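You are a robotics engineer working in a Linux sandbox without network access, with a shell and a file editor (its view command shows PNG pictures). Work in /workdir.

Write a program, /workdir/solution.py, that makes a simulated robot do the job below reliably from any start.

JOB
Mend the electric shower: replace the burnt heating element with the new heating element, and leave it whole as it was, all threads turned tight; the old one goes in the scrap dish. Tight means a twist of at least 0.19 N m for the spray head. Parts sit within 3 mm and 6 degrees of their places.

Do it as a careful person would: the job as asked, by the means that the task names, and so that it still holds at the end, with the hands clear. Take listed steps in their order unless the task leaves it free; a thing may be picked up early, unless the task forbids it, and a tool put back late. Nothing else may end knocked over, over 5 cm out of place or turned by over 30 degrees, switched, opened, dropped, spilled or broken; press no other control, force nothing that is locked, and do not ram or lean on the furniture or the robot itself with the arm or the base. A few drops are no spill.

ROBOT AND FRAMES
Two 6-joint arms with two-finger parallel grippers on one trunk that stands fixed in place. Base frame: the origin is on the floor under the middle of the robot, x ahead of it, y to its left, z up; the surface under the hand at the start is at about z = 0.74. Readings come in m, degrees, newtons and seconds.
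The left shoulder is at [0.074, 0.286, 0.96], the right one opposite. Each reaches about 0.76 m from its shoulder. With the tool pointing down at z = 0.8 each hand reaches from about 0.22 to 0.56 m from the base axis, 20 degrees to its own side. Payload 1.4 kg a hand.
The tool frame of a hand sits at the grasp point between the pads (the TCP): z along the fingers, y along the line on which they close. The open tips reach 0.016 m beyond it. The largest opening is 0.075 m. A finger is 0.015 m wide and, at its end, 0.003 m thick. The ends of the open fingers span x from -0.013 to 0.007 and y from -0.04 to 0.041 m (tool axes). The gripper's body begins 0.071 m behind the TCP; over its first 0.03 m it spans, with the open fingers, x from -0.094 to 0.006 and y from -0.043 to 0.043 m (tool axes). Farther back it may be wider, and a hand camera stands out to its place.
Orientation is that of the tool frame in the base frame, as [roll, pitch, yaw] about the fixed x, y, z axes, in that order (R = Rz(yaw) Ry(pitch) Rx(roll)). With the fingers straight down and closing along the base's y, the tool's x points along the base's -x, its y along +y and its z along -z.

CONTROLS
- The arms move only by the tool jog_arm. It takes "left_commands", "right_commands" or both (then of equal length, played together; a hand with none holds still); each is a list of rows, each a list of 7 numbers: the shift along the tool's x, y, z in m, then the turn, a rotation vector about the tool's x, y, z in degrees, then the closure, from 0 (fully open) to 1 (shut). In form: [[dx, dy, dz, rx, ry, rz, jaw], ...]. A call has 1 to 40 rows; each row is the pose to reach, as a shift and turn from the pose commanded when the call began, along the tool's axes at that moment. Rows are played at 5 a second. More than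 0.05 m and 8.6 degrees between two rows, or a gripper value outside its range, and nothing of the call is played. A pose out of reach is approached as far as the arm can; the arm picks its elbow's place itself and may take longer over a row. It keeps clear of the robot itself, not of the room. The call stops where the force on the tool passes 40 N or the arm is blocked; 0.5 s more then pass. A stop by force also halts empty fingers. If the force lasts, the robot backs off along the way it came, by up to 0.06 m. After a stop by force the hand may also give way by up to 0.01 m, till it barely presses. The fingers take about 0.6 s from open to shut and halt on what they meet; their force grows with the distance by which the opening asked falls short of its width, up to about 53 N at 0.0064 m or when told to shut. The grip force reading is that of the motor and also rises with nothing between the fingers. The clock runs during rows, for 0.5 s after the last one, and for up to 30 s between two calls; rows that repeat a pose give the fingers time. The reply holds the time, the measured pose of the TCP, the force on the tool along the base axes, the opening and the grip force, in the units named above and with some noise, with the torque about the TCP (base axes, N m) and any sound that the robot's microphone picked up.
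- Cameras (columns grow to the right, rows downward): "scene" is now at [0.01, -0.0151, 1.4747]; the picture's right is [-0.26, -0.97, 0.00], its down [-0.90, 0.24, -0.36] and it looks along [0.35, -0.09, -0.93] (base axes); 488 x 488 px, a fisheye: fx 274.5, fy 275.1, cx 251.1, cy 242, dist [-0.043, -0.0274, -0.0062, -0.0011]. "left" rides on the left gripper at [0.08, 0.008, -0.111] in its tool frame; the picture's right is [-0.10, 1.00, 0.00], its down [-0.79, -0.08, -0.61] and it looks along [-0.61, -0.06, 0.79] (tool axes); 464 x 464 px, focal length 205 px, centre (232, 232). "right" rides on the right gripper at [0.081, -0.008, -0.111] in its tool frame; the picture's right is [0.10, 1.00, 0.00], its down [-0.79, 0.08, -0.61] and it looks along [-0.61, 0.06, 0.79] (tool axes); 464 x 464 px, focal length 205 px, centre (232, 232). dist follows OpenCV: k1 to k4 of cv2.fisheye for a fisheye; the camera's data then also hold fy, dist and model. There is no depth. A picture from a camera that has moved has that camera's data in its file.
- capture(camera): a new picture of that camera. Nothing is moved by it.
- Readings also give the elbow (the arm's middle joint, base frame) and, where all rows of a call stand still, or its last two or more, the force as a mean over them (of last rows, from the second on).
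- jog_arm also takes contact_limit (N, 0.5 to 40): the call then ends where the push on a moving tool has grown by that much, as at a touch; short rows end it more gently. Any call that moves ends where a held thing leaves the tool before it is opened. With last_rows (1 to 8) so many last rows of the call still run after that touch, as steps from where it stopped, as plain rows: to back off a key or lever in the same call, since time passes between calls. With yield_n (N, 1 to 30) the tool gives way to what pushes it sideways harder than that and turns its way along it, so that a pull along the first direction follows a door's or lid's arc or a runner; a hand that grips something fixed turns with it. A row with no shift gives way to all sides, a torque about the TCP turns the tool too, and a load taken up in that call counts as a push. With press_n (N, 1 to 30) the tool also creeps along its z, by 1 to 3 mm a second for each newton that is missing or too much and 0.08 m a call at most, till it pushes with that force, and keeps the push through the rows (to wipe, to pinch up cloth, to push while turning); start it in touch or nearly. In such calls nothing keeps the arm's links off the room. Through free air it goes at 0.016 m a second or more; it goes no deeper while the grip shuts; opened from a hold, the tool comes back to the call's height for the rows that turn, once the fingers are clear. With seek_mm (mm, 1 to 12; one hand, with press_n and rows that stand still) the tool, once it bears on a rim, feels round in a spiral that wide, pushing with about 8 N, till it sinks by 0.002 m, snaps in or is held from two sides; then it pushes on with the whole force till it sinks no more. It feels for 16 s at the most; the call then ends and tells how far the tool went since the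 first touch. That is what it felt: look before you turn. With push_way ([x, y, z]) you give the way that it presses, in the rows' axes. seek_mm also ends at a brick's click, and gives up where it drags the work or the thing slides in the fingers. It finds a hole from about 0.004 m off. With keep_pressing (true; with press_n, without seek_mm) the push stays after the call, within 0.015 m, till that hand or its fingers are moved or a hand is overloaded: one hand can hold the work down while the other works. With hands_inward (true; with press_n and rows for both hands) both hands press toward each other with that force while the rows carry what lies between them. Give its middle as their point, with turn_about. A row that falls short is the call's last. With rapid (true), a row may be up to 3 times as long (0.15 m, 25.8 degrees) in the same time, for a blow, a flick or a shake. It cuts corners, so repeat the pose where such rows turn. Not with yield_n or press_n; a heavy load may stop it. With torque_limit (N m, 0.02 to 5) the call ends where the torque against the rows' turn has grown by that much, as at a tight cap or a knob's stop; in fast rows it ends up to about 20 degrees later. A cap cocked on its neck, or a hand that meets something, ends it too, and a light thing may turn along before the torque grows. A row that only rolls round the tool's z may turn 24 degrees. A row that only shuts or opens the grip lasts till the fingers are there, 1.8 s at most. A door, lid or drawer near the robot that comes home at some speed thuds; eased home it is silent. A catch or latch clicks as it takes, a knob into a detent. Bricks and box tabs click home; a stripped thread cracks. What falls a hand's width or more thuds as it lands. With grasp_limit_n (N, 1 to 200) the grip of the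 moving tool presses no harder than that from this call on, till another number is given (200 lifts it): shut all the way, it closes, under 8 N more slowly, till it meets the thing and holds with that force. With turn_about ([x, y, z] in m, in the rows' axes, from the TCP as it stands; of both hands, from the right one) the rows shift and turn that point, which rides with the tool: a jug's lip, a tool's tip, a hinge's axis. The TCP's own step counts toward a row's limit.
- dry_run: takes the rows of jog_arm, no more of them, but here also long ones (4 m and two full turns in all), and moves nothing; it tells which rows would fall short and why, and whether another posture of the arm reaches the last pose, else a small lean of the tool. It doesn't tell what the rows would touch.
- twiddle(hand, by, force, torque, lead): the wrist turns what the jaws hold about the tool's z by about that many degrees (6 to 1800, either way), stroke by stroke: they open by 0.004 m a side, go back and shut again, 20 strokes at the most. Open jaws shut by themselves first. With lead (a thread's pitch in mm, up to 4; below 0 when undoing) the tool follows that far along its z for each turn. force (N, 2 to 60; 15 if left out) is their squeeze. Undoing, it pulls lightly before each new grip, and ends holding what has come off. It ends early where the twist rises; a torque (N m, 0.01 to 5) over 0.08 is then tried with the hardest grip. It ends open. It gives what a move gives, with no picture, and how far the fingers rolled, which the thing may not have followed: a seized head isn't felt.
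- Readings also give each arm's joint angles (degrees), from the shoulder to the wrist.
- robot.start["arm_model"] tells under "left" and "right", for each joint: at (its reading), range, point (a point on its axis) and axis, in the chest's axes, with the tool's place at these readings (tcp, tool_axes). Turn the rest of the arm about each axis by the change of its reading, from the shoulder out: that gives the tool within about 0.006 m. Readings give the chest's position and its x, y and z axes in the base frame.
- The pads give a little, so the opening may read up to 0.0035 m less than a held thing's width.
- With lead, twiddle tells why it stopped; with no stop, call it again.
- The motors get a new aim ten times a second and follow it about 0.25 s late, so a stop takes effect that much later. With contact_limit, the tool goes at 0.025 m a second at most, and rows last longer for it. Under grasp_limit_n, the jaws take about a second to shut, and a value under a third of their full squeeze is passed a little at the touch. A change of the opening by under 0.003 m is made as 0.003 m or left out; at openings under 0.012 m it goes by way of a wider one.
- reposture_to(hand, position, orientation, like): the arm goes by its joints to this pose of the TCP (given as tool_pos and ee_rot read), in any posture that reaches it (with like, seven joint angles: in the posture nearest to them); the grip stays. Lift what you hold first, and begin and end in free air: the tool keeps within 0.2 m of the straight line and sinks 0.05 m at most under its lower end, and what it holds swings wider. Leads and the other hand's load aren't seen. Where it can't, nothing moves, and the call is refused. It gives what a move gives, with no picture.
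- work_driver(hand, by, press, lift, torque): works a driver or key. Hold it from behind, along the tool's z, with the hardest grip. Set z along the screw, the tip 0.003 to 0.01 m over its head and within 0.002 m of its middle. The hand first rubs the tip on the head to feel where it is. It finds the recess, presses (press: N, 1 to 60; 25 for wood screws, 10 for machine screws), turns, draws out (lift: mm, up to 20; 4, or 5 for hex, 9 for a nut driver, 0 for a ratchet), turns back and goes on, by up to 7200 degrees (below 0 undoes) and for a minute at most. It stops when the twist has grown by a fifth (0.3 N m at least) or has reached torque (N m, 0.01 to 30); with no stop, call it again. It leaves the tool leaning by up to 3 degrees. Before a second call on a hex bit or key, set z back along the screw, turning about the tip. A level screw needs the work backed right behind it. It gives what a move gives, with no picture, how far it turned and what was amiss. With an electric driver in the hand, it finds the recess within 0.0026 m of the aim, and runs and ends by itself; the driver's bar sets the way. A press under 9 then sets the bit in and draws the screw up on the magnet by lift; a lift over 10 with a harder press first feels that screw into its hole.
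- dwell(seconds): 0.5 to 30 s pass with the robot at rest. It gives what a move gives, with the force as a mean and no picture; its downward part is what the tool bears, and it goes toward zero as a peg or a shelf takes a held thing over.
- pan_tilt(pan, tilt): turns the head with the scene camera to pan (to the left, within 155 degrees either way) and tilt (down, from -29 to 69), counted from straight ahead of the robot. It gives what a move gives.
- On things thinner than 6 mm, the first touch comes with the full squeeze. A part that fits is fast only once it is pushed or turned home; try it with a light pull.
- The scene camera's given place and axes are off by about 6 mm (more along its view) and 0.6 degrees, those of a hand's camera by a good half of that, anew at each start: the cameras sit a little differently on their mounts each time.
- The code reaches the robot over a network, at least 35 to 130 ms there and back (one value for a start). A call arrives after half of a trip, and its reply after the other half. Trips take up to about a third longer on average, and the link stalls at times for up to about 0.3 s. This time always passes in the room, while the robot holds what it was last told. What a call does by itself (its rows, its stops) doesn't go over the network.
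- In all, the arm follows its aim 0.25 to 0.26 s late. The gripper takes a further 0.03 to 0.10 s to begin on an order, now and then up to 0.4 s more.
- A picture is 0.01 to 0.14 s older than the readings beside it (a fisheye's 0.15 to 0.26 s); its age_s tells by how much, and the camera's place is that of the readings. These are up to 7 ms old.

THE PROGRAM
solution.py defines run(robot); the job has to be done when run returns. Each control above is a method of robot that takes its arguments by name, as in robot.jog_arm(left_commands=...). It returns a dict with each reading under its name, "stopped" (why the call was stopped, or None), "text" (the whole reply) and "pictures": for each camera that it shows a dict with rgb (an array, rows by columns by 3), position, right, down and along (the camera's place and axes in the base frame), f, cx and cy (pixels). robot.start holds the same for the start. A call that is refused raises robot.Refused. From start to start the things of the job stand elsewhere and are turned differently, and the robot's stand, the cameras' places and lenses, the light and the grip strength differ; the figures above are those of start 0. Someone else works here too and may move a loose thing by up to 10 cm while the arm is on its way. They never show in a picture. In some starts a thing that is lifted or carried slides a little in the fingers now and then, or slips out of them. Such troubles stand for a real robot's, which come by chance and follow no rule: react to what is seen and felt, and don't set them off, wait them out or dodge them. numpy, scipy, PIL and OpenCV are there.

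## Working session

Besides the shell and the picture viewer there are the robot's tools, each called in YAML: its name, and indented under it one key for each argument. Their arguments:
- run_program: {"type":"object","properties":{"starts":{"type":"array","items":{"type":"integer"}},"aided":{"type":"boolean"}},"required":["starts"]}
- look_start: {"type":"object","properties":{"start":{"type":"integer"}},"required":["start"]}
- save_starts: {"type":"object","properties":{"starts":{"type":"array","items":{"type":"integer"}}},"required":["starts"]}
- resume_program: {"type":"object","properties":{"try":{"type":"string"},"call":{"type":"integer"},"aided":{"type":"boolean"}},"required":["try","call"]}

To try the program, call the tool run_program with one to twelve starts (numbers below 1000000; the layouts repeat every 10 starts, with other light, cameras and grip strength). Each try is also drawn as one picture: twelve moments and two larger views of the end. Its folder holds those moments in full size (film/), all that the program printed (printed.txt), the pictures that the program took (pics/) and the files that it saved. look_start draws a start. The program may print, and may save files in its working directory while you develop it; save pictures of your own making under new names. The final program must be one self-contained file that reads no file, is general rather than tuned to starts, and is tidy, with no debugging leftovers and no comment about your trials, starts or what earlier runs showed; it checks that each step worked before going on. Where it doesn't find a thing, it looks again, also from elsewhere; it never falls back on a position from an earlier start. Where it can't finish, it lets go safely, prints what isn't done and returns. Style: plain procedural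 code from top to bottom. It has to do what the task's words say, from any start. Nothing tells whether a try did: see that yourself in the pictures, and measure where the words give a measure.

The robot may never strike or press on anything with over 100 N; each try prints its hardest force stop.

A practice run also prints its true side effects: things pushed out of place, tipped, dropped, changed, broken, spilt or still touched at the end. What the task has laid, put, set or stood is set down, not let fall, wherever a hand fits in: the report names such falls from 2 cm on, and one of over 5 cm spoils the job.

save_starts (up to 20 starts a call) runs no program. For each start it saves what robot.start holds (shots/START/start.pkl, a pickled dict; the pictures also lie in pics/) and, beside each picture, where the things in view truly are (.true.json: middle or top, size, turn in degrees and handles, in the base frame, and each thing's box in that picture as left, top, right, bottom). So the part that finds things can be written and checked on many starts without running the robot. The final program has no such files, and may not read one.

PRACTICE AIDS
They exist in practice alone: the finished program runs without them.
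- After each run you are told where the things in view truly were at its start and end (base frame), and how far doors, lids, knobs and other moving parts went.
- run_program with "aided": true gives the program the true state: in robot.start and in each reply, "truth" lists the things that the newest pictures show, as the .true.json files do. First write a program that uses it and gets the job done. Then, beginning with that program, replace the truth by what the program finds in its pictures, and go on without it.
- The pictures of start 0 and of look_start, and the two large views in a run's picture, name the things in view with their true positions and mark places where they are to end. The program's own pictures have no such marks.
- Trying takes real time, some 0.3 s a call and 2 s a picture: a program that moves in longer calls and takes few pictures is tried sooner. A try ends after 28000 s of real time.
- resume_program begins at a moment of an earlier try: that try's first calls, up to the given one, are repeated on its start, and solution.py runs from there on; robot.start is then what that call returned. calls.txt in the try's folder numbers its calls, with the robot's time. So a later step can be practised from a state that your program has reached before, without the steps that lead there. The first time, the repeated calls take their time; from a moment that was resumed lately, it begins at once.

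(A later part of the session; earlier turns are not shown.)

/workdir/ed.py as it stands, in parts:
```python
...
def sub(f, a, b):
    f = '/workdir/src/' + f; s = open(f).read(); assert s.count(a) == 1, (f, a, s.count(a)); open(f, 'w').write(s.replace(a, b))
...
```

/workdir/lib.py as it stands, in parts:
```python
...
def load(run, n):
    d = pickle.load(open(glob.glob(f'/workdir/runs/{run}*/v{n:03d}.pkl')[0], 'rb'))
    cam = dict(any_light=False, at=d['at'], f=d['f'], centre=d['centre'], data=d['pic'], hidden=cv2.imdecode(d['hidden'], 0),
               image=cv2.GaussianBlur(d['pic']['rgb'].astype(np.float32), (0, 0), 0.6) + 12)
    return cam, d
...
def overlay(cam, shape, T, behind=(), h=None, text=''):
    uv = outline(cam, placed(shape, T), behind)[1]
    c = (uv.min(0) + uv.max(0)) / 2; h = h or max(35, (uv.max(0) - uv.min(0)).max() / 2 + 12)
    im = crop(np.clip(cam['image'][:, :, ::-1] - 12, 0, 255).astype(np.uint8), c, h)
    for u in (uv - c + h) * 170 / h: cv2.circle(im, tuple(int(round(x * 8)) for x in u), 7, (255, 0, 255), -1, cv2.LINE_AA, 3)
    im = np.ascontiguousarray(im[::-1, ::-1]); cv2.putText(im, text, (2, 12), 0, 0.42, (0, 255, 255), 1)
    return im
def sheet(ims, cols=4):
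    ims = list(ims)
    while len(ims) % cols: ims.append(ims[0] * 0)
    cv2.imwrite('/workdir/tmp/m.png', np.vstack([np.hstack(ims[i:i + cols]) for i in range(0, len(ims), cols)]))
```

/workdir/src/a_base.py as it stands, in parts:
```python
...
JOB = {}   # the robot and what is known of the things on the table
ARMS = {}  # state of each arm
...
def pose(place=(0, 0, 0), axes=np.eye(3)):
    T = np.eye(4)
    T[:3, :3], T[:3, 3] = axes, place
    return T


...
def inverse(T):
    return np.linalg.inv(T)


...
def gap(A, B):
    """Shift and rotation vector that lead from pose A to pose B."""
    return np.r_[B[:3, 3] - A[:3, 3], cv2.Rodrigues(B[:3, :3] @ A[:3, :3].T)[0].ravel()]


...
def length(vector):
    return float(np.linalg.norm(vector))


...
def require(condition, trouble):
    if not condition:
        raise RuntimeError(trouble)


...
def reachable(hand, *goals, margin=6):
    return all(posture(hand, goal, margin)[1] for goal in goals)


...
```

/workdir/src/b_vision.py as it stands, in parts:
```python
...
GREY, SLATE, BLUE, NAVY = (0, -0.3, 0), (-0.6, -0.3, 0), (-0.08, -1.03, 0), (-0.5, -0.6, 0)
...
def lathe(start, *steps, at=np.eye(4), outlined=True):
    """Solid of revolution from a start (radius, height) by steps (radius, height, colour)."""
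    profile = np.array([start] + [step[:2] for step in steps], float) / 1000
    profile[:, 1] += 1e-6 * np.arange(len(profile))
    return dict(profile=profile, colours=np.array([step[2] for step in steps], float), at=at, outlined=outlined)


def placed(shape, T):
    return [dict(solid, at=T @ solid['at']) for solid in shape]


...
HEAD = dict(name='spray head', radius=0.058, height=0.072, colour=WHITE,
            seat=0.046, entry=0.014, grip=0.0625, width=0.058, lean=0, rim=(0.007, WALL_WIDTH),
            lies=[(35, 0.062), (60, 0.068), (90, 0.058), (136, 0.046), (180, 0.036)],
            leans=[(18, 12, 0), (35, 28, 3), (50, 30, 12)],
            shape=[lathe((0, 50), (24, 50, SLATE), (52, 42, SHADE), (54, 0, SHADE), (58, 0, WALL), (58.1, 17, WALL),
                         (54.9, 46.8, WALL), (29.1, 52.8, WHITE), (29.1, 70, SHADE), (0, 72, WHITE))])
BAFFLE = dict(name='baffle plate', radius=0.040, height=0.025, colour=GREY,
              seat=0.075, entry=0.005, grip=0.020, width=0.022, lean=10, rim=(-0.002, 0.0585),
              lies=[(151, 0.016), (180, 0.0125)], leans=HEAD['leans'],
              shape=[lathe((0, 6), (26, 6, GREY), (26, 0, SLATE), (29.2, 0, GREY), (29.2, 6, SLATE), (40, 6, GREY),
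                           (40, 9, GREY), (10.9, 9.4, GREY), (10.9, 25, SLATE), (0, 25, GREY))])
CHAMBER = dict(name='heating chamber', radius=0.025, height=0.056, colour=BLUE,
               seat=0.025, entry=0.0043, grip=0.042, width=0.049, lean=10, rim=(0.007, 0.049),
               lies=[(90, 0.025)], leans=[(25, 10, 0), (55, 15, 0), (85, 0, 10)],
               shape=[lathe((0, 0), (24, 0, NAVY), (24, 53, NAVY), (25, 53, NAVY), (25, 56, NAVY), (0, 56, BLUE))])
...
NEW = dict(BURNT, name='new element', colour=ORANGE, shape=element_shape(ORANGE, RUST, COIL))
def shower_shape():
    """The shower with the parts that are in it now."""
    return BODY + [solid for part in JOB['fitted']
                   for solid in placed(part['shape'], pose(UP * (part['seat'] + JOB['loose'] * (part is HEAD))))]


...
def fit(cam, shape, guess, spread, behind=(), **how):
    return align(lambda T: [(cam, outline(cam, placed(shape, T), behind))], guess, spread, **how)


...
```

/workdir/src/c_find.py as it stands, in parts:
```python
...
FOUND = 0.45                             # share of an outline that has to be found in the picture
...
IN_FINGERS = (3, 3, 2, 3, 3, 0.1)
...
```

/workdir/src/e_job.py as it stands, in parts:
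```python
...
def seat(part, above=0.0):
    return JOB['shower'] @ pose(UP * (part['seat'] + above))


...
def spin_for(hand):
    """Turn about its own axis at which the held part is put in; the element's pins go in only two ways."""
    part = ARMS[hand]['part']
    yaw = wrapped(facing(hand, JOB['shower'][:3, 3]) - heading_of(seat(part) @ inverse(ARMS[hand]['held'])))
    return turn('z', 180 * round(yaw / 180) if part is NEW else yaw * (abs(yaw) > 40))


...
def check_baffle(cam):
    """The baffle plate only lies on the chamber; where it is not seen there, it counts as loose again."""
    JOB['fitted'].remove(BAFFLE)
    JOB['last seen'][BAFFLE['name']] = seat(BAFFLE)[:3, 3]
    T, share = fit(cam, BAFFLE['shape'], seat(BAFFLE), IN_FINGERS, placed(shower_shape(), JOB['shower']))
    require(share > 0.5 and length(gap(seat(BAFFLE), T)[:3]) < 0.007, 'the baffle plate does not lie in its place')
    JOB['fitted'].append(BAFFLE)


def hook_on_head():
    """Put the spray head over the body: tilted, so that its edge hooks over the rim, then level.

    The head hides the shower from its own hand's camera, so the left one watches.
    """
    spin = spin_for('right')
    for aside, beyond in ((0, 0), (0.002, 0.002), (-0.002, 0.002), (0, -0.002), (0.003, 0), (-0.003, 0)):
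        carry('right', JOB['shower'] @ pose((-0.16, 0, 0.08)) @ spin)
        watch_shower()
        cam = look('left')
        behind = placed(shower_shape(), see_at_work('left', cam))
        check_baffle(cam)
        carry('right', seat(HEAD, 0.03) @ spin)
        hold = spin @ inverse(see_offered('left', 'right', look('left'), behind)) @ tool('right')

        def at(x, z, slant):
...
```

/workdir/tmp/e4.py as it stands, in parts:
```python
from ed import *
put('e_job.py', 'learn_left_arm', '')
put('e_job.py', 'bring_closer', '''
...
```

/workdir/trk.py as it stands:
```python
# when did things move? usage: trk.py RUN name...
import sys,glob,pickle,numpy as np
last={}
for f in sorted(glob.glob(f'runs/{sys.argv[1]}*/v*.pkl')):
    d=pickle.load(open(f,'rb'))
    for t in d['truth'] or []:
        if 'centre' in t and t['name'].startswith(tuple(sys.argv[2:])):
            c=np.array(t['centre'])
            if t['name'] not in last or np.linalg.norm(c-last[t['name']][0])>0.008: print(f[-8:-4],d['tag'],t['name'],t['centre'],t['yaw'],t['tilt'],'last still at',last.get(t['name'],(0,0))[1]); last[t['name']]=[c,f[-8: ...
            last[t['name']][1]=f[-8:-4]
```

run_program:
  starts: [229,230,231,232,233,234,235,236,237,238]
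  aided: true

```text
start 229: the program ran to its end; ended at 1070 s after 780 calls; force stops 0; side effects: none; picture: runs/083_start229/film.png
truly, at the start (base frame, m): electric shower middle [0.513, -0.078, 0.77], turned -102.0 degrees; new heating element middle [0.473, -0.317, 0.771], turned -67.0 degrees; spray head middle [0.509, -0.095, 0.822], turned -102.0 degrees; scrap dish top [0.505, 0.179, 0.744], turned -69.0 degrees; card holder middle [0.473, -0.317, 0.747], turned -67.0 degrees; scrap dish middle [0.505, 0.179, 0.752], turned -69.0 degrees
truly, at the end (base frame, m): electric shower middle [0.513, -0.08, 0.77], turned -101.0 degrees; spray head middle [0.51, -0.098, 0.822], turned -24.0 degrees; burnt heating element middle [0.508, 0.192, 0.757], turned -78.0 degrees; scrap dish top [0.505, 0.179, 0.744], turned -69.0 degrees; card holder middle [0.469, -0.317, 0.747], turned -67.0 degrees; scrap dish middle [0.505, 0.179, 0.752], turned -69.0 degrees
shove [ 42. -27.   0.]
Trouble in the step "take off the spray head": the shower has been moved
shove [-38.  33.   0.]
Trouble in the step "fit the new element": the right hand does not see the shower where it was
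shove [-43.  26.   0.]
Trouble in the step "fit the heating chamber": the shower has been moved
shove [-100.   -3.    0.]
Trouble in the step "fit the baffle plate": the right hand does not see the shower where it was
shove [-73.  69.   0.]
Trouble in the step "put on the spray head": the left hand does not see the shower where it was
shove [-31. -39.   0.]
Trouble in the step "screw the spray head tight": the shower has been moved
shove [-65. -76.   0.]
Trouble in the step "put the shower back": the right hand does not see the shower where it was
The shower is mended.

start 230: the program ran to its end; ended at 949 s after 712 calls; force stops 0; side effects: none; picture: runs/083_start230/film.png
truly, at the start (base frame, m): electric shower middle [0.537, -0.132, 0.77], turned -80.0 degrees; new heating element middle [0.512, -0.335, 0.771], turned -67.0 degrees; spray head middle [0.54, -0.15, 0.822], turned -80.0 degrees; scrap dish top [0.483, 0.173, 0.744], turned -76.0 degrees; card holder middle [0.512, -0.335, 0.747], turned -67.0 degrees; scrap dish middle [0.483, 0.173, 0.752], turned -76.0 degrees
truly, at the end (base frame, m): electric shower middle [0.53, -0.134, 0.77], turned -80.0 degrees; spray head middle [0.533, -0.152, 0.822], turned -6.0 degrees; burnt heating element middle [0.484, 0.187, 0.757], turned -73.0 degrees; scrap dish top [0.483, 0.173, 0.744], turned -76.0 degrees; card holder middle [0.508, -0.335, 0.747], turned -67.0 degrees; scrap dish middle [0.483, 0.173, 0.752], turned -76.0 degrees
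truly, parts that move: kitchen light switch slides from 0 (shut) to 4 (open) mm: -0 at the start, -0 to -0 on the way, -0 at the end
shove [-38.  33.   0.]
Trouble in the step "take off the spray head": the shower has been moved
shove [98. 19.  0.]
Trouble in the step "fit the new element": the right hand does not see the shower where it was
shove [-35. -36.   0.]
Trouble in the step "fit the heating chamber": the shower has been moved
shove [   6. -100.    0.]
Trouble in the step "fit the baffle plate": the right hand does not see the shower where it was
shove [33. 94.  0.]
Trouble in the step "put on the spray head": the left hand does not see the shower where it was
shove [-50.   5.   0.]
Trouble in the step "screw the spray head tight": the shower has been moved
shove [-46.  19.   0.]
The shower is mended.

start 231: the program ran to its end; ended at 1042 s after 742 calls; force stops 0; side effects: none; picture: runs/083_start231/film.png
truly, at the start (base frame, m): electric shower middle [0.499, -0.13, 0.77], turned -96.0 degrees; new heating element middle [0.526, -0.285, 0.752], turned -91.0 degrees; spray head middle [0.497, -0.148, 0.822], turned -96.0 degrees; scrap dish top [0.508, 0.173, 0.744], turned -88.0 degrees; card holder middle [0.458, -0.311, 0.747], turned -88.0 degrees; scrap dish middle [0.508, 0.173, 0.752], turned -88.0 degrees
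truly, at the end (base frame, m): electric shower middle [0.498, -0.131, 0.77], turned -97.0 degrees; spray head middle [0.496, -0.149, 0.822], turned -23.0 degrees; burnt heating element middle [0.515, 0.192, 0.757], turned -76.0 degrees; scrap dish top [0.508, 0.173, 0.744], turned -88.0 degrees; card holder middle [0.458, -0.311, 0.747], turned -88.0 degrees; scrap dish middle [0.508, 0.173, 0.752], turned -88.0 degrees
shove [32. 95.  0.]
Trouble in the step "take off the spray head": the left hand does not see the shower where it was
shove [-46.  20.   0.]
Trouble in the step "fit the new element": the shower has been moved
shove [-97.  23.   0.]
Trouble in the step "fit the heating chamber": the right hand does not see the shower where it was
shove [-70.  71.   0.]
Trouble in the step "fit the baffle plate": the right hand does not see the shower where it was
shove [100.   0.   0.]
Trouble in the step "put on the spray head": the left hand does not see the shower where it was
shove [-93.  37.   0.]
Trouble in the step "screw the spray head tight": the left hand does not see the shower where it was
shove [-6. 50.  0.]
The shower is mended.

start 232: the program ran to its end; ended at 1001 s after 718 calls; force stops 0; side effects: none; picture: runs/083_start232/film.png
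truly, at the start (base frame, m): electric shower middle [0.514, -0.123, 0.77], turned -72.0 degrees; new heating element middle [0.494, -0.371, 0.771], turned -103.0 degrees; spray head middle [0.52, -0.14, 0.822], turned -72.0 degrees; scrap dish top [0.525, 0.112, 0.744], turned -111.0 degrees; card holder middle [0.494, -0.371, 0.747], turned -103.0 degrees; scrap dish middle [0.525, 0.112, 0.752], turned -111.0 degrees
truly, at the end (base frame, m): electric shower middle [0.51, -0.128, 0.77], turned -72.0 degrees; spray head middle [0.515, -0.145, 0.822], turned 3.0 degrees; burnt heating element middle [0.532, 0.121, 0.757], turned -94.0 degrees; scrap dish top [0.525, 0.112, 0.744], turned -111.0 degrees; card holder middle [0.492, -0.371, 0.747], turned -103.0 degrees; scrap dish middle [0.525, 0.112, 0.752], turned -111.0 degrees
shove [-18.  47.   0.]
Trouble in the step "take off the spray head": the left hand does not see the shower where it was
shove [-50.   2.   0.]
Trouble in the step "fit the new element": the shower has been moved
shove [-33.  37.   0.]
Trouble in the step "fit the heating chamber": the shower has been moved
shove [-29. -41.   0.]
Trouble in the step "fit the baffle plate": the shower has been moved
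shove [17. 47.  0.]
Trouble in the step "put on the spray head": the shower has been moved
shove [-96. -28.   0.]
Trouble in the step "screw the spray head tight": the shower has been moved
shove [ 80. -59.   0.]
Trouble in the step "put the shower back": the right hand does not see the shower where it was
The shower is mended.

start 233: the program ran to its end; ended at 1056 s after 731 calls; force stops 0; side effects: none; picture: runs/083_start233/film.png
truly, at the start (base frame, m): electric shower middle [0.504, -0.083, 0.77], turned -94.0 degrees; new heating element middle [0.464, -0.263, 0.771], turned -89.0 degrees; spray head middle [0.503, -0.101, 0.822], turned -94.0 degrees; scrap dish top [0.486, 0.239, 0.744], turned -64.0 degrees; card holder middle [0.464, -0.263, 0.747], turned -89.0 degrees; scrap dish middle [0.486, 0.239, 0.752], turned -64.0 degrees
truly, at the end (base frame, m): electric shower middle [0.496, -0.085, 0.77], turned -93.0 degrees; spray head middle [0.495, -0.103, 0.822], turned -19.0 degrees; burnt heating element middle [0.483, 0.248, 0.757], turned -44.0 degrees; scrap dish top [0.486, 0.239, 0.744], turned -64.0 degrees; card holder middle [0.461, -0.264, 0.747], turned -89.0 degrees; scrap dish middle [0.486, 0.239, 0.752], turned -64.0 degrees
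truly, parts that move: kitchen light switch slides from 0 (shut) to 4 (open) mm: -0 at the start, -0 to -0 on the way, -0 at the end
shove [97. 25.  0.]
Trouble in the step "take off the spray head": the left hand does not see the shower where it was
shove [-69. -72.   0.]
Trouble in the step "fit the new element": the right hand does not see the shower where it was
shove [-72. -69.   0.]
Trouble in the step "fit the heating chamber": the right hand does not see the shower where it was
shove [ 94. -33.   0.]
Trouble in the step "fit the baffle plate": the shower has been moved
shove [50.  4.  0.]
Trouble in the step "put on the spray head": the shower has been moved
shove [-32.  38.   0.]
Trouble in the step "screw the spray head tight": the shower has been moved
shove [ 96. -29.   0.]
Trouble in the step "put the shower back": the right hand does not see the shower where it was
The shower is mended.

start 234: the program ran to its end; ended at 1083 s after 763 calls; force stops 0; side effects: none; picture: runs/083_start234/film.png
truly, at the start (base frame, m): electric shower middle [0.518, -0.066, 0.77], turned -108.0 degrees; new heating element middle [0.417, -0.336, 0.752], turned 77.0 degrees; spray head middle [0.513, -0.083, 0.822], turned -108.0 degrees; scrap dish top [0.476, 0.182, 0.744], turned -101.0 degrees; card holder middle [0.51, -0.271, 0.747], turned -104.0 degrees; scrap dish middle [0.476, 0.182, 0.752], turned -101.0 degrees
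truly, at the end (base frame, m): electric shower middle [0.508, -0.067, 0.77], turned -107.0 degrees; spray head middle [0.503, -0.084, 0.822], turned -31.0 degrees; burnt heating element middle [0.48, 0.191, 0.757], turned -71.0 degrees; scrap dish top [0.476, 0.182, 0.744], turned -101.0 degrees; scrap dish middle [0.476, 0.182, 0.752], turned -101.0 degrees; card holder middle [0.51, -0.271, 0.747], turned -104.0 degrees
truly, parts that move: kitchen light switch slides from 0 (shut) to 4 (open) mm: -0 at the start, -0 to -0 on the way, -0 at the end
shove [-10. -49.   0.]
Trouble in the step "take off the spray head": the left hand does not see the shower where it was
shove [50.  0.  0.]
Trouble in the step "fit the new element": the shower has been moved
shove [-49.   8.   0.]
Trouble in the step "fit the heating chamber": the shower has been moved
shove [-42.  91.   0.]
Trouble in the step "fit the baffle plate": the shower has been moved
Trouble in the step "fit the baffle plate": the left hand does not see the shower where it was
shove [ -1. 100.   0.]
Trouble in the step "put on the spray head": the left hand does not see the shower where it was
shove [ -4. -50.   0.]
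Trouble in the step "screw the spray head tight": the shower has been moved
shove [-70.  71.   0.]
Trouble in the step "put the shower back": the right hand does not see the shower where it was
The shower is mended.

start 235: the program ran to its end; ended at 966 s after 711 calls; force stops 0; side effects: none; picture: runs/083_start235/film.png
truly, at the start (base frame, m): electric shower middle [0.493, -0.101, 0.77], turned -110.0 degrees; new heating element middle [0.497, -0.357, 0.771], turned -100.0 degrees; spray head middle [0.487, -0.117, 0.822], turned -110.0 degrees; scrap dish top [0.505, 0.119, 0.744], turned -93.0 degrees; scrap dish middle [0.505, 0.119, 0.752], turned -93.0 degrees; card holder middle [0.497, -0.357, 0.747], turned -100.0 degrees
truly, at the end (base frame, m): electric shower middle [0.488, -0.102, 0.77], turned -110.0 degrees; spray head middle [0.482, -0.119, 0.822], turned -35.0 degrees; burnt heating element middle [0.506, 0.137, 0.757], turned -98.0 degrees; scrap dish top [0.505, 0.119, 0.744], turned -93.0 degrees; card holder middle [0.495, -0.357, 0.747], turned -100.0 degrees; scrap dish middle [0.505, 0.119, 0.752], turned -93.0 degrees
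truly, parts that move: kitchen light switch slides from 0 (shut) to 4 (open) mm: -0 at the start, -0 to -0 on the way, -0 at the end
shove [48. 14.  0.]
Trouble in the step "take off the spray head": the shower has been moved
shove [-35.  36.   0.]
Trouble in the step "fit the new element": the right hand does not see the shower where it was
shove [ 90. -43.   0.]
Trouble in the step "fit the heating chamber": the right hand does not see the shower where it was
shove [ 31. -95.   0.]
Trouble in the step "fit the baffle plate": the right hand does not see the shower where it was
shove [-75.  66.   0.]
Trouble in the step "put on the spray head": the left hand does not see the shower where it was
shove [-100.    2.    0.]
Trouble in the step "screw the spray head tight": the left hand does not see the shower where it was
shove [49.  9.  0.]
The shower is mended.

start 236: the program ran to its end; ended at 1199 s after 866 calls; force stops 0; side effects: none; picture: runs/083_start236/film.png
truly, at the start (base frame, m): electric shower middle [0.502, 0.048, 0.77], turned -88.0 degrees; new heating element middle [0.549, -0.174, 0.752], turned 57.0 degrees; spray head middle [0.502, 0.031, 0.822], turned -88.0 degrees; scrap dish top [0.475, 0.285, 0.744], turned -84.0 degrees; card holder middle [0.443, -0.194, 0.747], turned -93.0 degrees; scrap dish middle [0.475, 0.285, 0.752], turned -84.0 degrees
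truly, at the end (base frame, m): electric shower middle [0.496, 0.049, 0.77], turned -80.0 degrees; spray head middle [0.499, 0.031, 0.822], turned -4.0 degrees; burnt heating element middle [0.465, 0.3, 0.756], turned 89.0 degrees; scrap dish top [0.475, 0.285, 0.744], turned -84.0 degrees; scrap dish middle [0.475, 0.285, 0.752], turned -84.0 degrees; card holder middle [0.464, -0.214, 0.747], turned -92.0 degrees
truly, parts that move: kitchen light switch slides from 0 (shut) to 4 (open) mm: -0 at the start, -0 to -0 on the way, -0 at the end
shove [-41. -91.   0.]
Trouble in the step "take off the spray head": the shower has been moved
shove [-73. -69.   0.]
Trouble in the step "fit the new element": the new element is not where it was
Trouble in the step "fit the new element": the left hand does not see the shower where it was
shove [-99.  11.   0.]
Trouble in the step "fit the heating chamber": the right hand does not see the shower where it was
shove [-46. -19.   0.]
Trouble in the step "fit the baffle plate": the right hand does not see the shower where it was
shove [ 22. -97.   0.]
Trouble in the step "put on the spray head": the left hand does not see the shower where it was
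Trouble in the step "put on the spray head": the baffle plate does not lie in its place
shove [ 37. -34.   0.]
Trouble in the step "screw the spray head tight": the shower has been moved
shove [86. 52.  0.]
The shower is mended.

start 237: the program ran to its end; ended at 1074 s after 773 calls; force stops 0; side effects: none; picture: runs/083_start237/film.png
truly, at the start (base frame, m): electric shower middle [0.508, -0.085, 0.77], turned -103.0 degrees; new heating element middle [0.488, -0.265, 0.771], turned -115.0 degrees; spray head middle [0.505, -0.102, 0.822], turned -103.0 degrees; scrap dish top [0.482, 0.206, 0.744], turned -78.0 degrees; card holder middle [0.488, -0.265, 0.747], turned -115.0 degrees; scrap dish middle [0.482, 0.206, 0.752], turned -78.0 degrees
truly, at the end (base frame, m): electric shower middle [0.499, -0.085, 0.77], turned -102.0 degrees; spray head middle [0.495, -0.102, 0.822], turned -28.0 degrees; burnt heating element middle [0.487, 0.214, 0.757], turned -55.0 degrees; scrap dish top [0.482, 0.206, 0.744], turned -78.0 degrees; card holder middle [0.484, -0.264, 0.747], turned -116.0 degrees; scrap dish middle [0.482, 0.206, 0.752], turned -78.0 degrees
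truly, parts that move: kitchen light switch slides from 0 (shut) to 4 (open) mm: -0 at the start, -0 to -0 on the way, -0 at the end
shove [ 87. -49.   0.]
Trouble in the step "take off the spray head": the shower has been moved
shove [90. 44.  0.]
Trouble in the step "fit the new element": the right hand does not see the shower where it was
shove [-20.  98.   0.]
Trouble in the step "fit the heating chamber": the right hand does not see the shower where it was
shove [-74. -67.   0.]
Trouble in the step "fit the baffle plate": the right hand does not see the shower where it was
shove [50. -7.  0.]
Trouble in the step "put on the spray head": the shower has been moved
shove [100.  -5.   0.]
Trouble in the step "screw the spray head tight": the shower has been moved
shove [-96.  28.   0.]
Trouble in the step "put the shower back": the right hand does not see the shower where it was
Trouble in the step "put the shower back": a move was stopped: stopped in row 11 (right hand): the held thing left the tool; the commanded pose is now the measured one
Trouble in the step "put the shower back": the right hand does not see the shower where it was
The shower is mended.

start 238: the program ran to its end; ended at 1057 s after 792 calls; force stops 1, the hardest at 40 N; side effects: none; picture: runs/083_start238/film.png
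truly, at the start (base frame, m): electric shower middle [0.503, -0.029, 0.77], turned -105.0 degrees; new heating element middle [0.361, -0.157, 0.752], turned -30.0 degrees; spray head middle [0.498, -0.047, 0.822], turned -105.0 degrees; scrap dish top [0.479, 0.195, 0.744], turned -90.0 degrees; scrap dish middle [0.479, 0.195, 0.752], turned -90.0 degrees; card holder middle [0.501, -0.256, 0.747], turned -87.0 degrees
truly, at the end (base frame, m): electric shower middle [0.493, -0.034, 0.77], turned -104.0 degrees; spray head middle [0.489, -0.051, 0.822], turned -36.0 degrees; burnt heating element middle [0.48, 0.197, 0.757], turned -64.0 degrees; scrap dish top [0.486, 0.195, 0.744], turned -85.0 degrees; card holder middle [0.501, -0.256, 0.747], turned -87.0 degrees; scrap dish middle [0.486, 0.195, 0.752], turned -85.0 degrees
truly, parts that move: kitchen light switch slides from 0 (shut) to 4 (open) mm: -0 at the start, -0 to -0 on the way, -0 at the end
shove [ 64. -77.   0.]
Trouble in the step "take off the spray head": the shower has been moved
shove [43. 26.  0.]
Trouble in the step "fit the new element": the shower has been moved
shove [50. -4.  0.]
Trouble in the step "fit the heating chamber": the shower has been moved
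shove [ 25. -97.   0.]
Trouble in the step "fit the baffle plate": the right hand does not see the shower where it was
shove [-50.  -5.   0.]
Trouble in the step "put on the spray head": the shower has been moved
shove [97. 22.  0.]
Trouble in the step "screw the spray head tight": the left hand does not see the shower where it was
shove [11. 99.  0.]
Trouble in the step "put the shower back": the right hand does not see the shower where it was
The shower is mended.
```

```bash
cd /workdir && cp -r src tmp/src_v12; grep -h "check_baffle" runs/083_*/log.txt | awk '{print $4}' | tr '\n' ' '; echo; grep -B4 -A1 "TROUBLE.*does not lie" runs/083_start236/log.txt | cut -c1-330 | sed 's/ \+/ /g'; python3 trk.py 083_start236 baffle card | tail -12 | cut -c1-200; echo; grep -B3 "passed its limit" runs/083_start238/log.txt | cut -c1-200| sed 's/ \+/ /g'; echo; grep -B4 "TROUBLE fit the baffle" runs/083_start234/log.txt | cut -c1-200| sed 's/ \+/ /g'
```

```text
0.76 0.70 0.78 0.70 0.70 0.77 0.72 0.31 0.68 0.79 0.68 0.62 
 #602 t824 hook_on_head/watch_shower/travel l n16 p[331.7 87.5 880.1] lag[ 1.2 -0.1 2.4][-0.1 -0.3 0.2] F[0.3, -0.5, 1.3] T[0.07, 0.06, -0.02] w0.0751 
v125 hook_on_head/see_at_work/see_shower share 0.52 [375.6 -48. 736.5] yaw104.7 tilt[-0.1 0.2]
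v126 hook_on_head/see_at_work/see_shower share 0.52 [375.7 -48.4 736.4] yaw104.7 tilt[-0.1 0.3]
v127 fit_part/hook_on_head/check_baffle share 0.31 [376.6 -49.4 813.1] yaw104.7 tilt[ 0.4 -1.1]
TROUBLE put on the spray head the baffle plate does not lie in its place
 #604 t827 get_clear/relax l n1 p[330.3 87.8 879.6] lag[-1.4 0.3 -2.5][ 0.2 0.3 -0. ] F[-0.2, -0.5, -0.4] T[0.02, -0.02, -0.02] w0.0751 
v116 fetch/pick_up/see_loose baffle plate [0.387, -0.139, 0.828] -78.0 0 last still at v115
v116 fetch/pick_up/see_loose card holder [0.461, -0.215, 0.747] -90.0 0 last still at v115
v120 hook_on_head/see_at_work/see_shower baffle plate [0.443, -0.069, 0.78] -41.0 70 last still at v119
v125 hook_on_head/see_at_work/see_shower baffle plate [0.477, -0.011, 0.752] -24.0 180 last still at v124
v139 fetch/pick_up/see_held baffle plate [0.477, -0.011, 0.776] -24.0 179 last still at v138
v140 park/set_down/see_held baffle plate [0.336, -0.42, 0.771] -81.0 179 last still at v139
v141 fetch/pick_up/see_loose baffle plate [0.337, -0.421, 0.752] -82.0 180 last still at v140
v144 fetch/pick_up/see_held baffle plate [0.335, -0.42, 0.779] -81.0 179 last still at v143
v146 fetch/hand_over/see_held baffle plate [0.445, 0.005, 0.944] -9.0 78 last still at v145
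v151 see_both/see_at_work/see_shower baffle plate [0.369, -0.052, 0.856] 10.0 4 last still at v150
v153 see_both/see_at_work/see_shower baffle plate [0.368, -0.052, 0.847] 10.0 1 last still at v152
v155 see_both/see_at_work/see_shower baffle plate [0.367, -0.052, 0.828] 10.0 2 last still at v154

 #219 t302 g/pull_out/pull_free r n2 p[387.9 -27.4 816.6] lag[-26. 8.2 -42.1][-0.5 6.2 1.4] F[-4.1, 5.4, -14.7] T[-0.44, -0.33, 0.1] w0.0239 
 #221 t304 g/pull_out/pull_free l n2 p[363.2 44.4 749.5] lag[ 90.5 -80.1 66.1][-18.5 -19.8 -3.6] F[2.6, -6.2, 13.7] T[-0.13, 0.06, 0.05] w0.0258 
 #221 t304 g/pull_out/pull_free r n2 p[388.2 -27.8 817.6] lag[-30.7 11.1 -51.3][-0.6 7.2 1.8] F[-0.6, 7.3, -16.1] T[-0.55, -0.23, 0.02] w0.0239 
 #223 t305 g/pull_out/pull_free l n2 p[365.7 39.3 752.4] lag[ 111.2 -100.4 74.9][-23.2 -24. -4.5] F[-0.3, 0.3, 0.2] T[0.05, -0.02, -0.02] w0.0258 heard: pop stops so far: 1, the hardest at 40 N 
 #223 t305 g/pull_out/pull_free r n2 p[391.9 -22.7 823.7] lag[-31.6 19.6 -55.5][1.5 7.9 2.5] F[0.9, -0.6, -0.2] T[0.02, -0.04, 0.0] w0.0239 heard: pop stops so far: 1, the hardest at 40 N stopped in

 lean 9.681449540180404 19.769109743130723
 #470 t659 fit_part/set_in/carry r n24 p[380.6 -34.8 870.2] lag[ 1.3 -0.4 2.3][ 0.2 0.1 -0.2] F[-1.5, -1.6, -0.3] T[-0.05, 0.04, 0.0] w0.0207 
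v90 see_both/see_at_work/see_shower share 0.25 [419.1 -30.8 741.9] yaw99.2 tilt[1. 0.]
v91 see_both/see_at_work/see_shower share 0.45 [447.6 -9.1 717. ] yaw87.8 tilt[0.7 0.8]
TROUBLE fit the baffle plate the shower has been moved
--
 #479 t669 slide_back/look_down_at/jaws l n1 p[256.1 332.1 981.1] lag[ 0. -0.4 -0.9][-0. 0. -0.1] F[0.9, 0.3, -0.2] T[-0.02, -0.03, 0.05] w0.0739 
 #481 t672 slide_back/look_down_at/travel l n13 p[449.1 -17.2 927. ] lag[1.2 1. 2.9][-0.2 -0.1 0.2] F[-0.4, -0.4, 1.1] T[0.04, 0.02, 0.03] w0.0739 
v92 slide_back/see_shower share 0.07 [409.1 -16.9 716.3] yaw90.8 tilt[1.5 0. ]
v93 slide_back/see_shower share 0.09 [410.6 -18.7 710.6] yaw90.5 tilt[-1. 0.3]
TROUBLE fit the baffle plate the left hand does not see the shower where it was
```

```bash
cd /workdir && cat > tmp/t5.py <<'E'
from lib import *
import re
old=[lathe((0, 6), (40, 6, SLATE), (40, 9, GREY), (10.9, 9.4, GREY), (10.9, 25, SLATE), (0, 25, GREY))]
ims=[]
for d in sorted(glob.glob('runs/083_*')+glob.glob('runs/076_*')):
    L=open(d+'/log.txt').read()
    for m in re.finditer(r'v(\d+) (\S*hook_on_head\S*/see_shower) share ([\d.]+)',L):
        if float(m.group(3))<0.5: continue
        cam,r=load(d[5:],int(m.group(1)))
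        JOB.update(shower=r['T'],fitted=[NEW,CHAMBER],loose=0)
        b=placed(shower_shape(),JOB['shower']); out=[]
        for sh in (old,BAFFLE['shape']):
            T,share=fit(cam,sh,seat(BAFFLE),IN_FINGERS,b); out+=[round(share,2),gap(seat(BAFFLE),T)[:3]*1000]
        print(d[5:],m.group(1),m.group(3),*out)
        if d[5:] in('083_start238','083_start230'): ims+=[overlay(cam,sh,T,b), overlay(cam,shower_shape(),r['T'],placed(sh,T))]
sheet(ims[:4])
for d in sorted(glob.glob('runs/083_*')):
    s=pickle.load(open(d+'/state_11r2.pkl','rb')); ARMS.update(s['arms']); JOB.update(shower=s['job']['work']); ARMS['right']['part']=HEAD
    print([ [reachable('right',JOB['shower']@pose((-0.16,0,z))@spin_for('right')@inverse(ARMS['right']['held']),margin=m) for m in (3,8)] for z in (0.08,0.115,0.13)])
E
python3 - < tmp/t5.py
```

```text
076_start221 138 0.65 0.75 [-0.2 -3.  -1.2] 0.76 [-0.2 -3.  -1.2]
076_start221 144 0.62 0.35 [ 0.5 -0.3 -0.2] 0.28 [ 0.  -1.5 -0.2]
076_start222 121 0.50 0.89 [-0.3 -0.9 -0.3] 0.76 [-0.4 -0.5 -0.4]
076_start223 120 0.61 0.79 [ 0.5 -1.3 -1.3] 0.71 [ 0.1 -0.6 -1.4]
076_start224 130 0.67 0.8 [-0.2 -1.3 -0.4] 0.76 [-0.3 -1.1 -0.4]
076_start225 96 0.71 0.84 [ 0.1 -1.9 -0.6] 0.84 [ 0.1 -2.  -0.7]
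076_start225 99 0.70 0.82 [-0.2 -2.6 -1.1] 0.79 [-0.3 -2.1 -1.1]
076_start226 139 0.61 0.92 [-0.5 -1.3 -0.4] 0.87 [-0.6 -1.2 -0.5]
076_start228 133 0.65 0.9 [ 0.6 -1.  -0.2] 0.81 [ 0.3 -0.5 -0.3]
076_start228 136 0.70 0.78 [-0.2 -2.5 -0.7] 0.74 [-0.3 -2.3 -0.8]
076_start228 141 0.60 0.39 [-0.1 -0.6  1.7] 0.33 [ 0.  -1.2  1.6]
083_start229 126 0.69 0.78 [-0.1 -1.3 -0.4] 0.76 [-0.2 -0.9 -0.5]
083_start230 101 0.61 0.73 [ 0.1 -3.2 -0.9] 0.7 [ 0.1 -2.7 -1. ]
083_start231 111 0.69 0.8 [ 0.1 -1.9 -0.4] 0.78 [ 0.  -1.7 -0.4]
083_start232 98 0.64 0.76 [ 0.6 -0.7 -0.4] 0.73 [ 0.6 -0.6 -0.4]
083_start232 100 0.62 0.75 [ 0.5 -1.9 -0.6] 0.7 [ 0.5 -1.6 -0.6]
083_start233 118 0.62 0.75 [ 1.  -2.2 -1. ] 0.68 [ 0.8 -1.3 -1.1]
083_start233 120 0.60 0.74 [ 0.5 -2.1 -0.8] 0.7 [ 0.6 -1.7 -0.8]
083_start233 121 0.60 0.75 [ 0.5 -2.1 -0.7] 0.7 [ 0.5 -1.6 -0.7]
083_start234 114 0.68 0.83 [-0.3 -2.1 -0.6] 0.77 [-0.4 -1.5 -0.6]
083_start235 105 0.68 0.78 [ 0.7 -2.8 -0.7] 0.72 [ 0.5 -2.1 -0.7]
083_start236 125 0.52 0.33 [ 0.8 -0.9  1.7] 0.31 [ 1.2 -1.7  1.5]
083_start236 126 0.52 0.33 [ 0.9 -0.9  1.7] 0.31 [ 1.2 -1.7  1.6]
083_start236 162 0.61 0.74 [-0.1 -2.1 -1.5] 0.68 [-0.4 -1.9 -1. ]
083_start237 102 0.72 0.84 [ 0.1 -2.  -0.8] 0.8 [-0.2 -1.1 -0.8]
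083_start237 104 0.72 0.82 [ 0.3 -2.4 -0.7] 0.79 [ 0.1 -2.  -0.7]
083_start238 117 0.50 0.63 [ 0.  -1.9 -0.3] 0.58 [ 0.1 -1.5 -0.3]
083_start238 118 0.50 0.65 [ 0.1 -2.  -0.3] 0.58 [ 0.1 -1.6 -0.3]
083_start238 120 0.56 0.75 [-0.1 -3.1 -1. ] 0.67 [ 0.2 -2.3 -1. ]
083_start238 121 0.56 0.75 [-0.1 -3.1 -1. ] 0.68 [ 0.  -2.3 -1. ]
083_start238 125 0.54 0.72 [ 0.8 -2.9 -1. ] 0.62 [ 0.5 -2.6 -1.2]
083_start238 126 0.54 0.73 [ 0.8 -2.9 -1. ] 0.62 [ 0.5 -2.5 -1.2]
[[True, True], [True, True], [True, True]]
[[True, True], [True, True], [True, True]]
[[True, True], [True, True], [True, True]]
[[True, True], [True, True], [True, True]]
[[True, True], [True, True], [True, True]]
[[True, True], [True, True], [True, True]]
[[True, True], [True, True], [True, True]]
[[True, True], [True, True], [True, True]]
[[True, True], [True, True], [True, True]]
[[True, True], [True, True], [True, True]]
```

View /workdir/tmp/m.png

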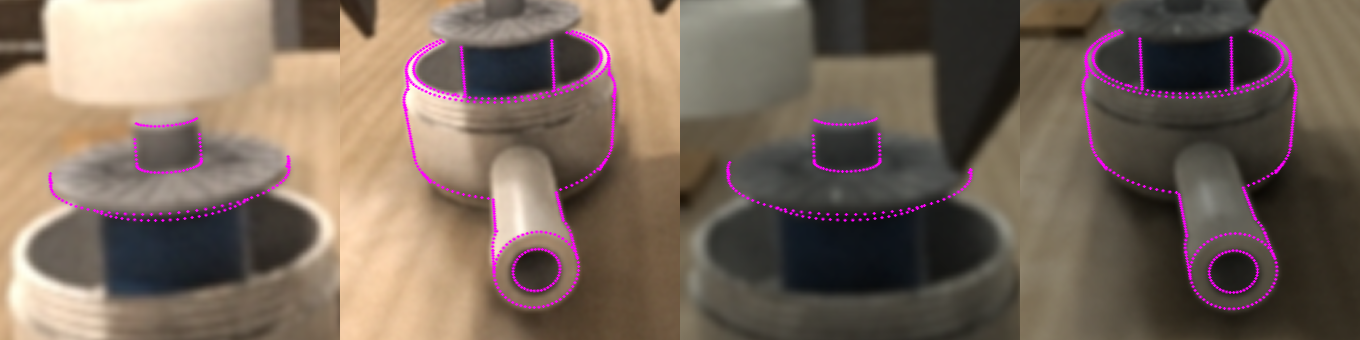

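```bash
cd /workdir && python3 - <<'E'
from ed import *
sub('e_job.py', "require(share > 0.5 and length(gap(seat(BAFFLE)", "require(share > FOUND and length(gap(seat(BAFFLE)")
sub('e_job.py', "pose((-0.16, 0, 0.08))", "pose((-0.16, 0, 0.115))")
E
rm -rf runs/074* runs/075* runs/077* runs/078* runs/082*; python3 mk.py; cat rep.py; cat scan.py
```

```text
import sys,glob,re
# short report of runs: troubles, touches, hooks
for run in sorted(glob.glob('/workdir/runs/'+sys.argv[1]+'*'), key=lambda r:int(r.split('start')[1])):
    log=open(run+'/log.txt').read()
    t={k:len(re.findall(r'^   set_in '+k,log,re.M)) for k in ('new','heat','baff')}
    hooks=re.findall(r'^   hook \[[^\]]*?(-?[\d.]+)\s*\]',log,re.M)
    low=[(m[0],m[1].split('/')[-1],m[2]) for m in re.findall(r'^(v\d+) (\S+) share (0\.[0-4]\d|0\.5[0-2])',log,re.M) if 'calib' not in m[1]]
    print(run.split('/')[-1],list(t.values()),'hook',hooks,'cross',re.findall(r'crossing (\[.*\])',log),'low',' '.join('%s:%s:%s'%x for x in low)[:300])
    for m in re.findall(r'^TROUBLE (.*)',log,re.M): print('    !',m[:150])
import re,glob,sys,collections
import numpy as np
st=collections.defaultdict(list)
for pat in sys.argv[1:]:
  for f in sorted(glob.glob(f'runs/{pat}*/log.txt')):
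    for l in open(f):
        m=re.match(r'\s+#(\d+) t\d+ (\S*) ([lr]) n(\d+) p\[(.*?)\] lag\[(.*?)\]\[(.*?)\] F\[(.*?)\] T\[(.*?)\]',l)
        if not m: continue
        v=lambda s: np.array([float(x) for x in s.replace(',',' ').split()])
        st[m[2]+' '+m[3]].append((np.linalg.norm(v(m[6])),np.linalg.norm(v(m[7])),np.linalg.norm(v(m[8])),np.linalg.norm(v(m[9])),f.split('/')[1][1:].replace('_start','s')+'#'+m[1]))
for k,v in sorted(st.items()):
    a=np.array([x[:4] for x in v]); med=np.median(a,0); mx=a.max(0)
    if mx[3]>0.3 or mx[1]>1.8 or mx[2]>15:
        print(f'{k[-44:]:44} n{len(v):4} lag {med[0]:4.1f}/{mx[0]:4.0f} rot {med[1]:.1f}/{mx[1]:.1f} F {med[2]:4.1f}/{mx[2]:4.1f} T {med[3]:.2f}/{mx[3]:.2f}', v[a[:,3].argmax()][4])
```

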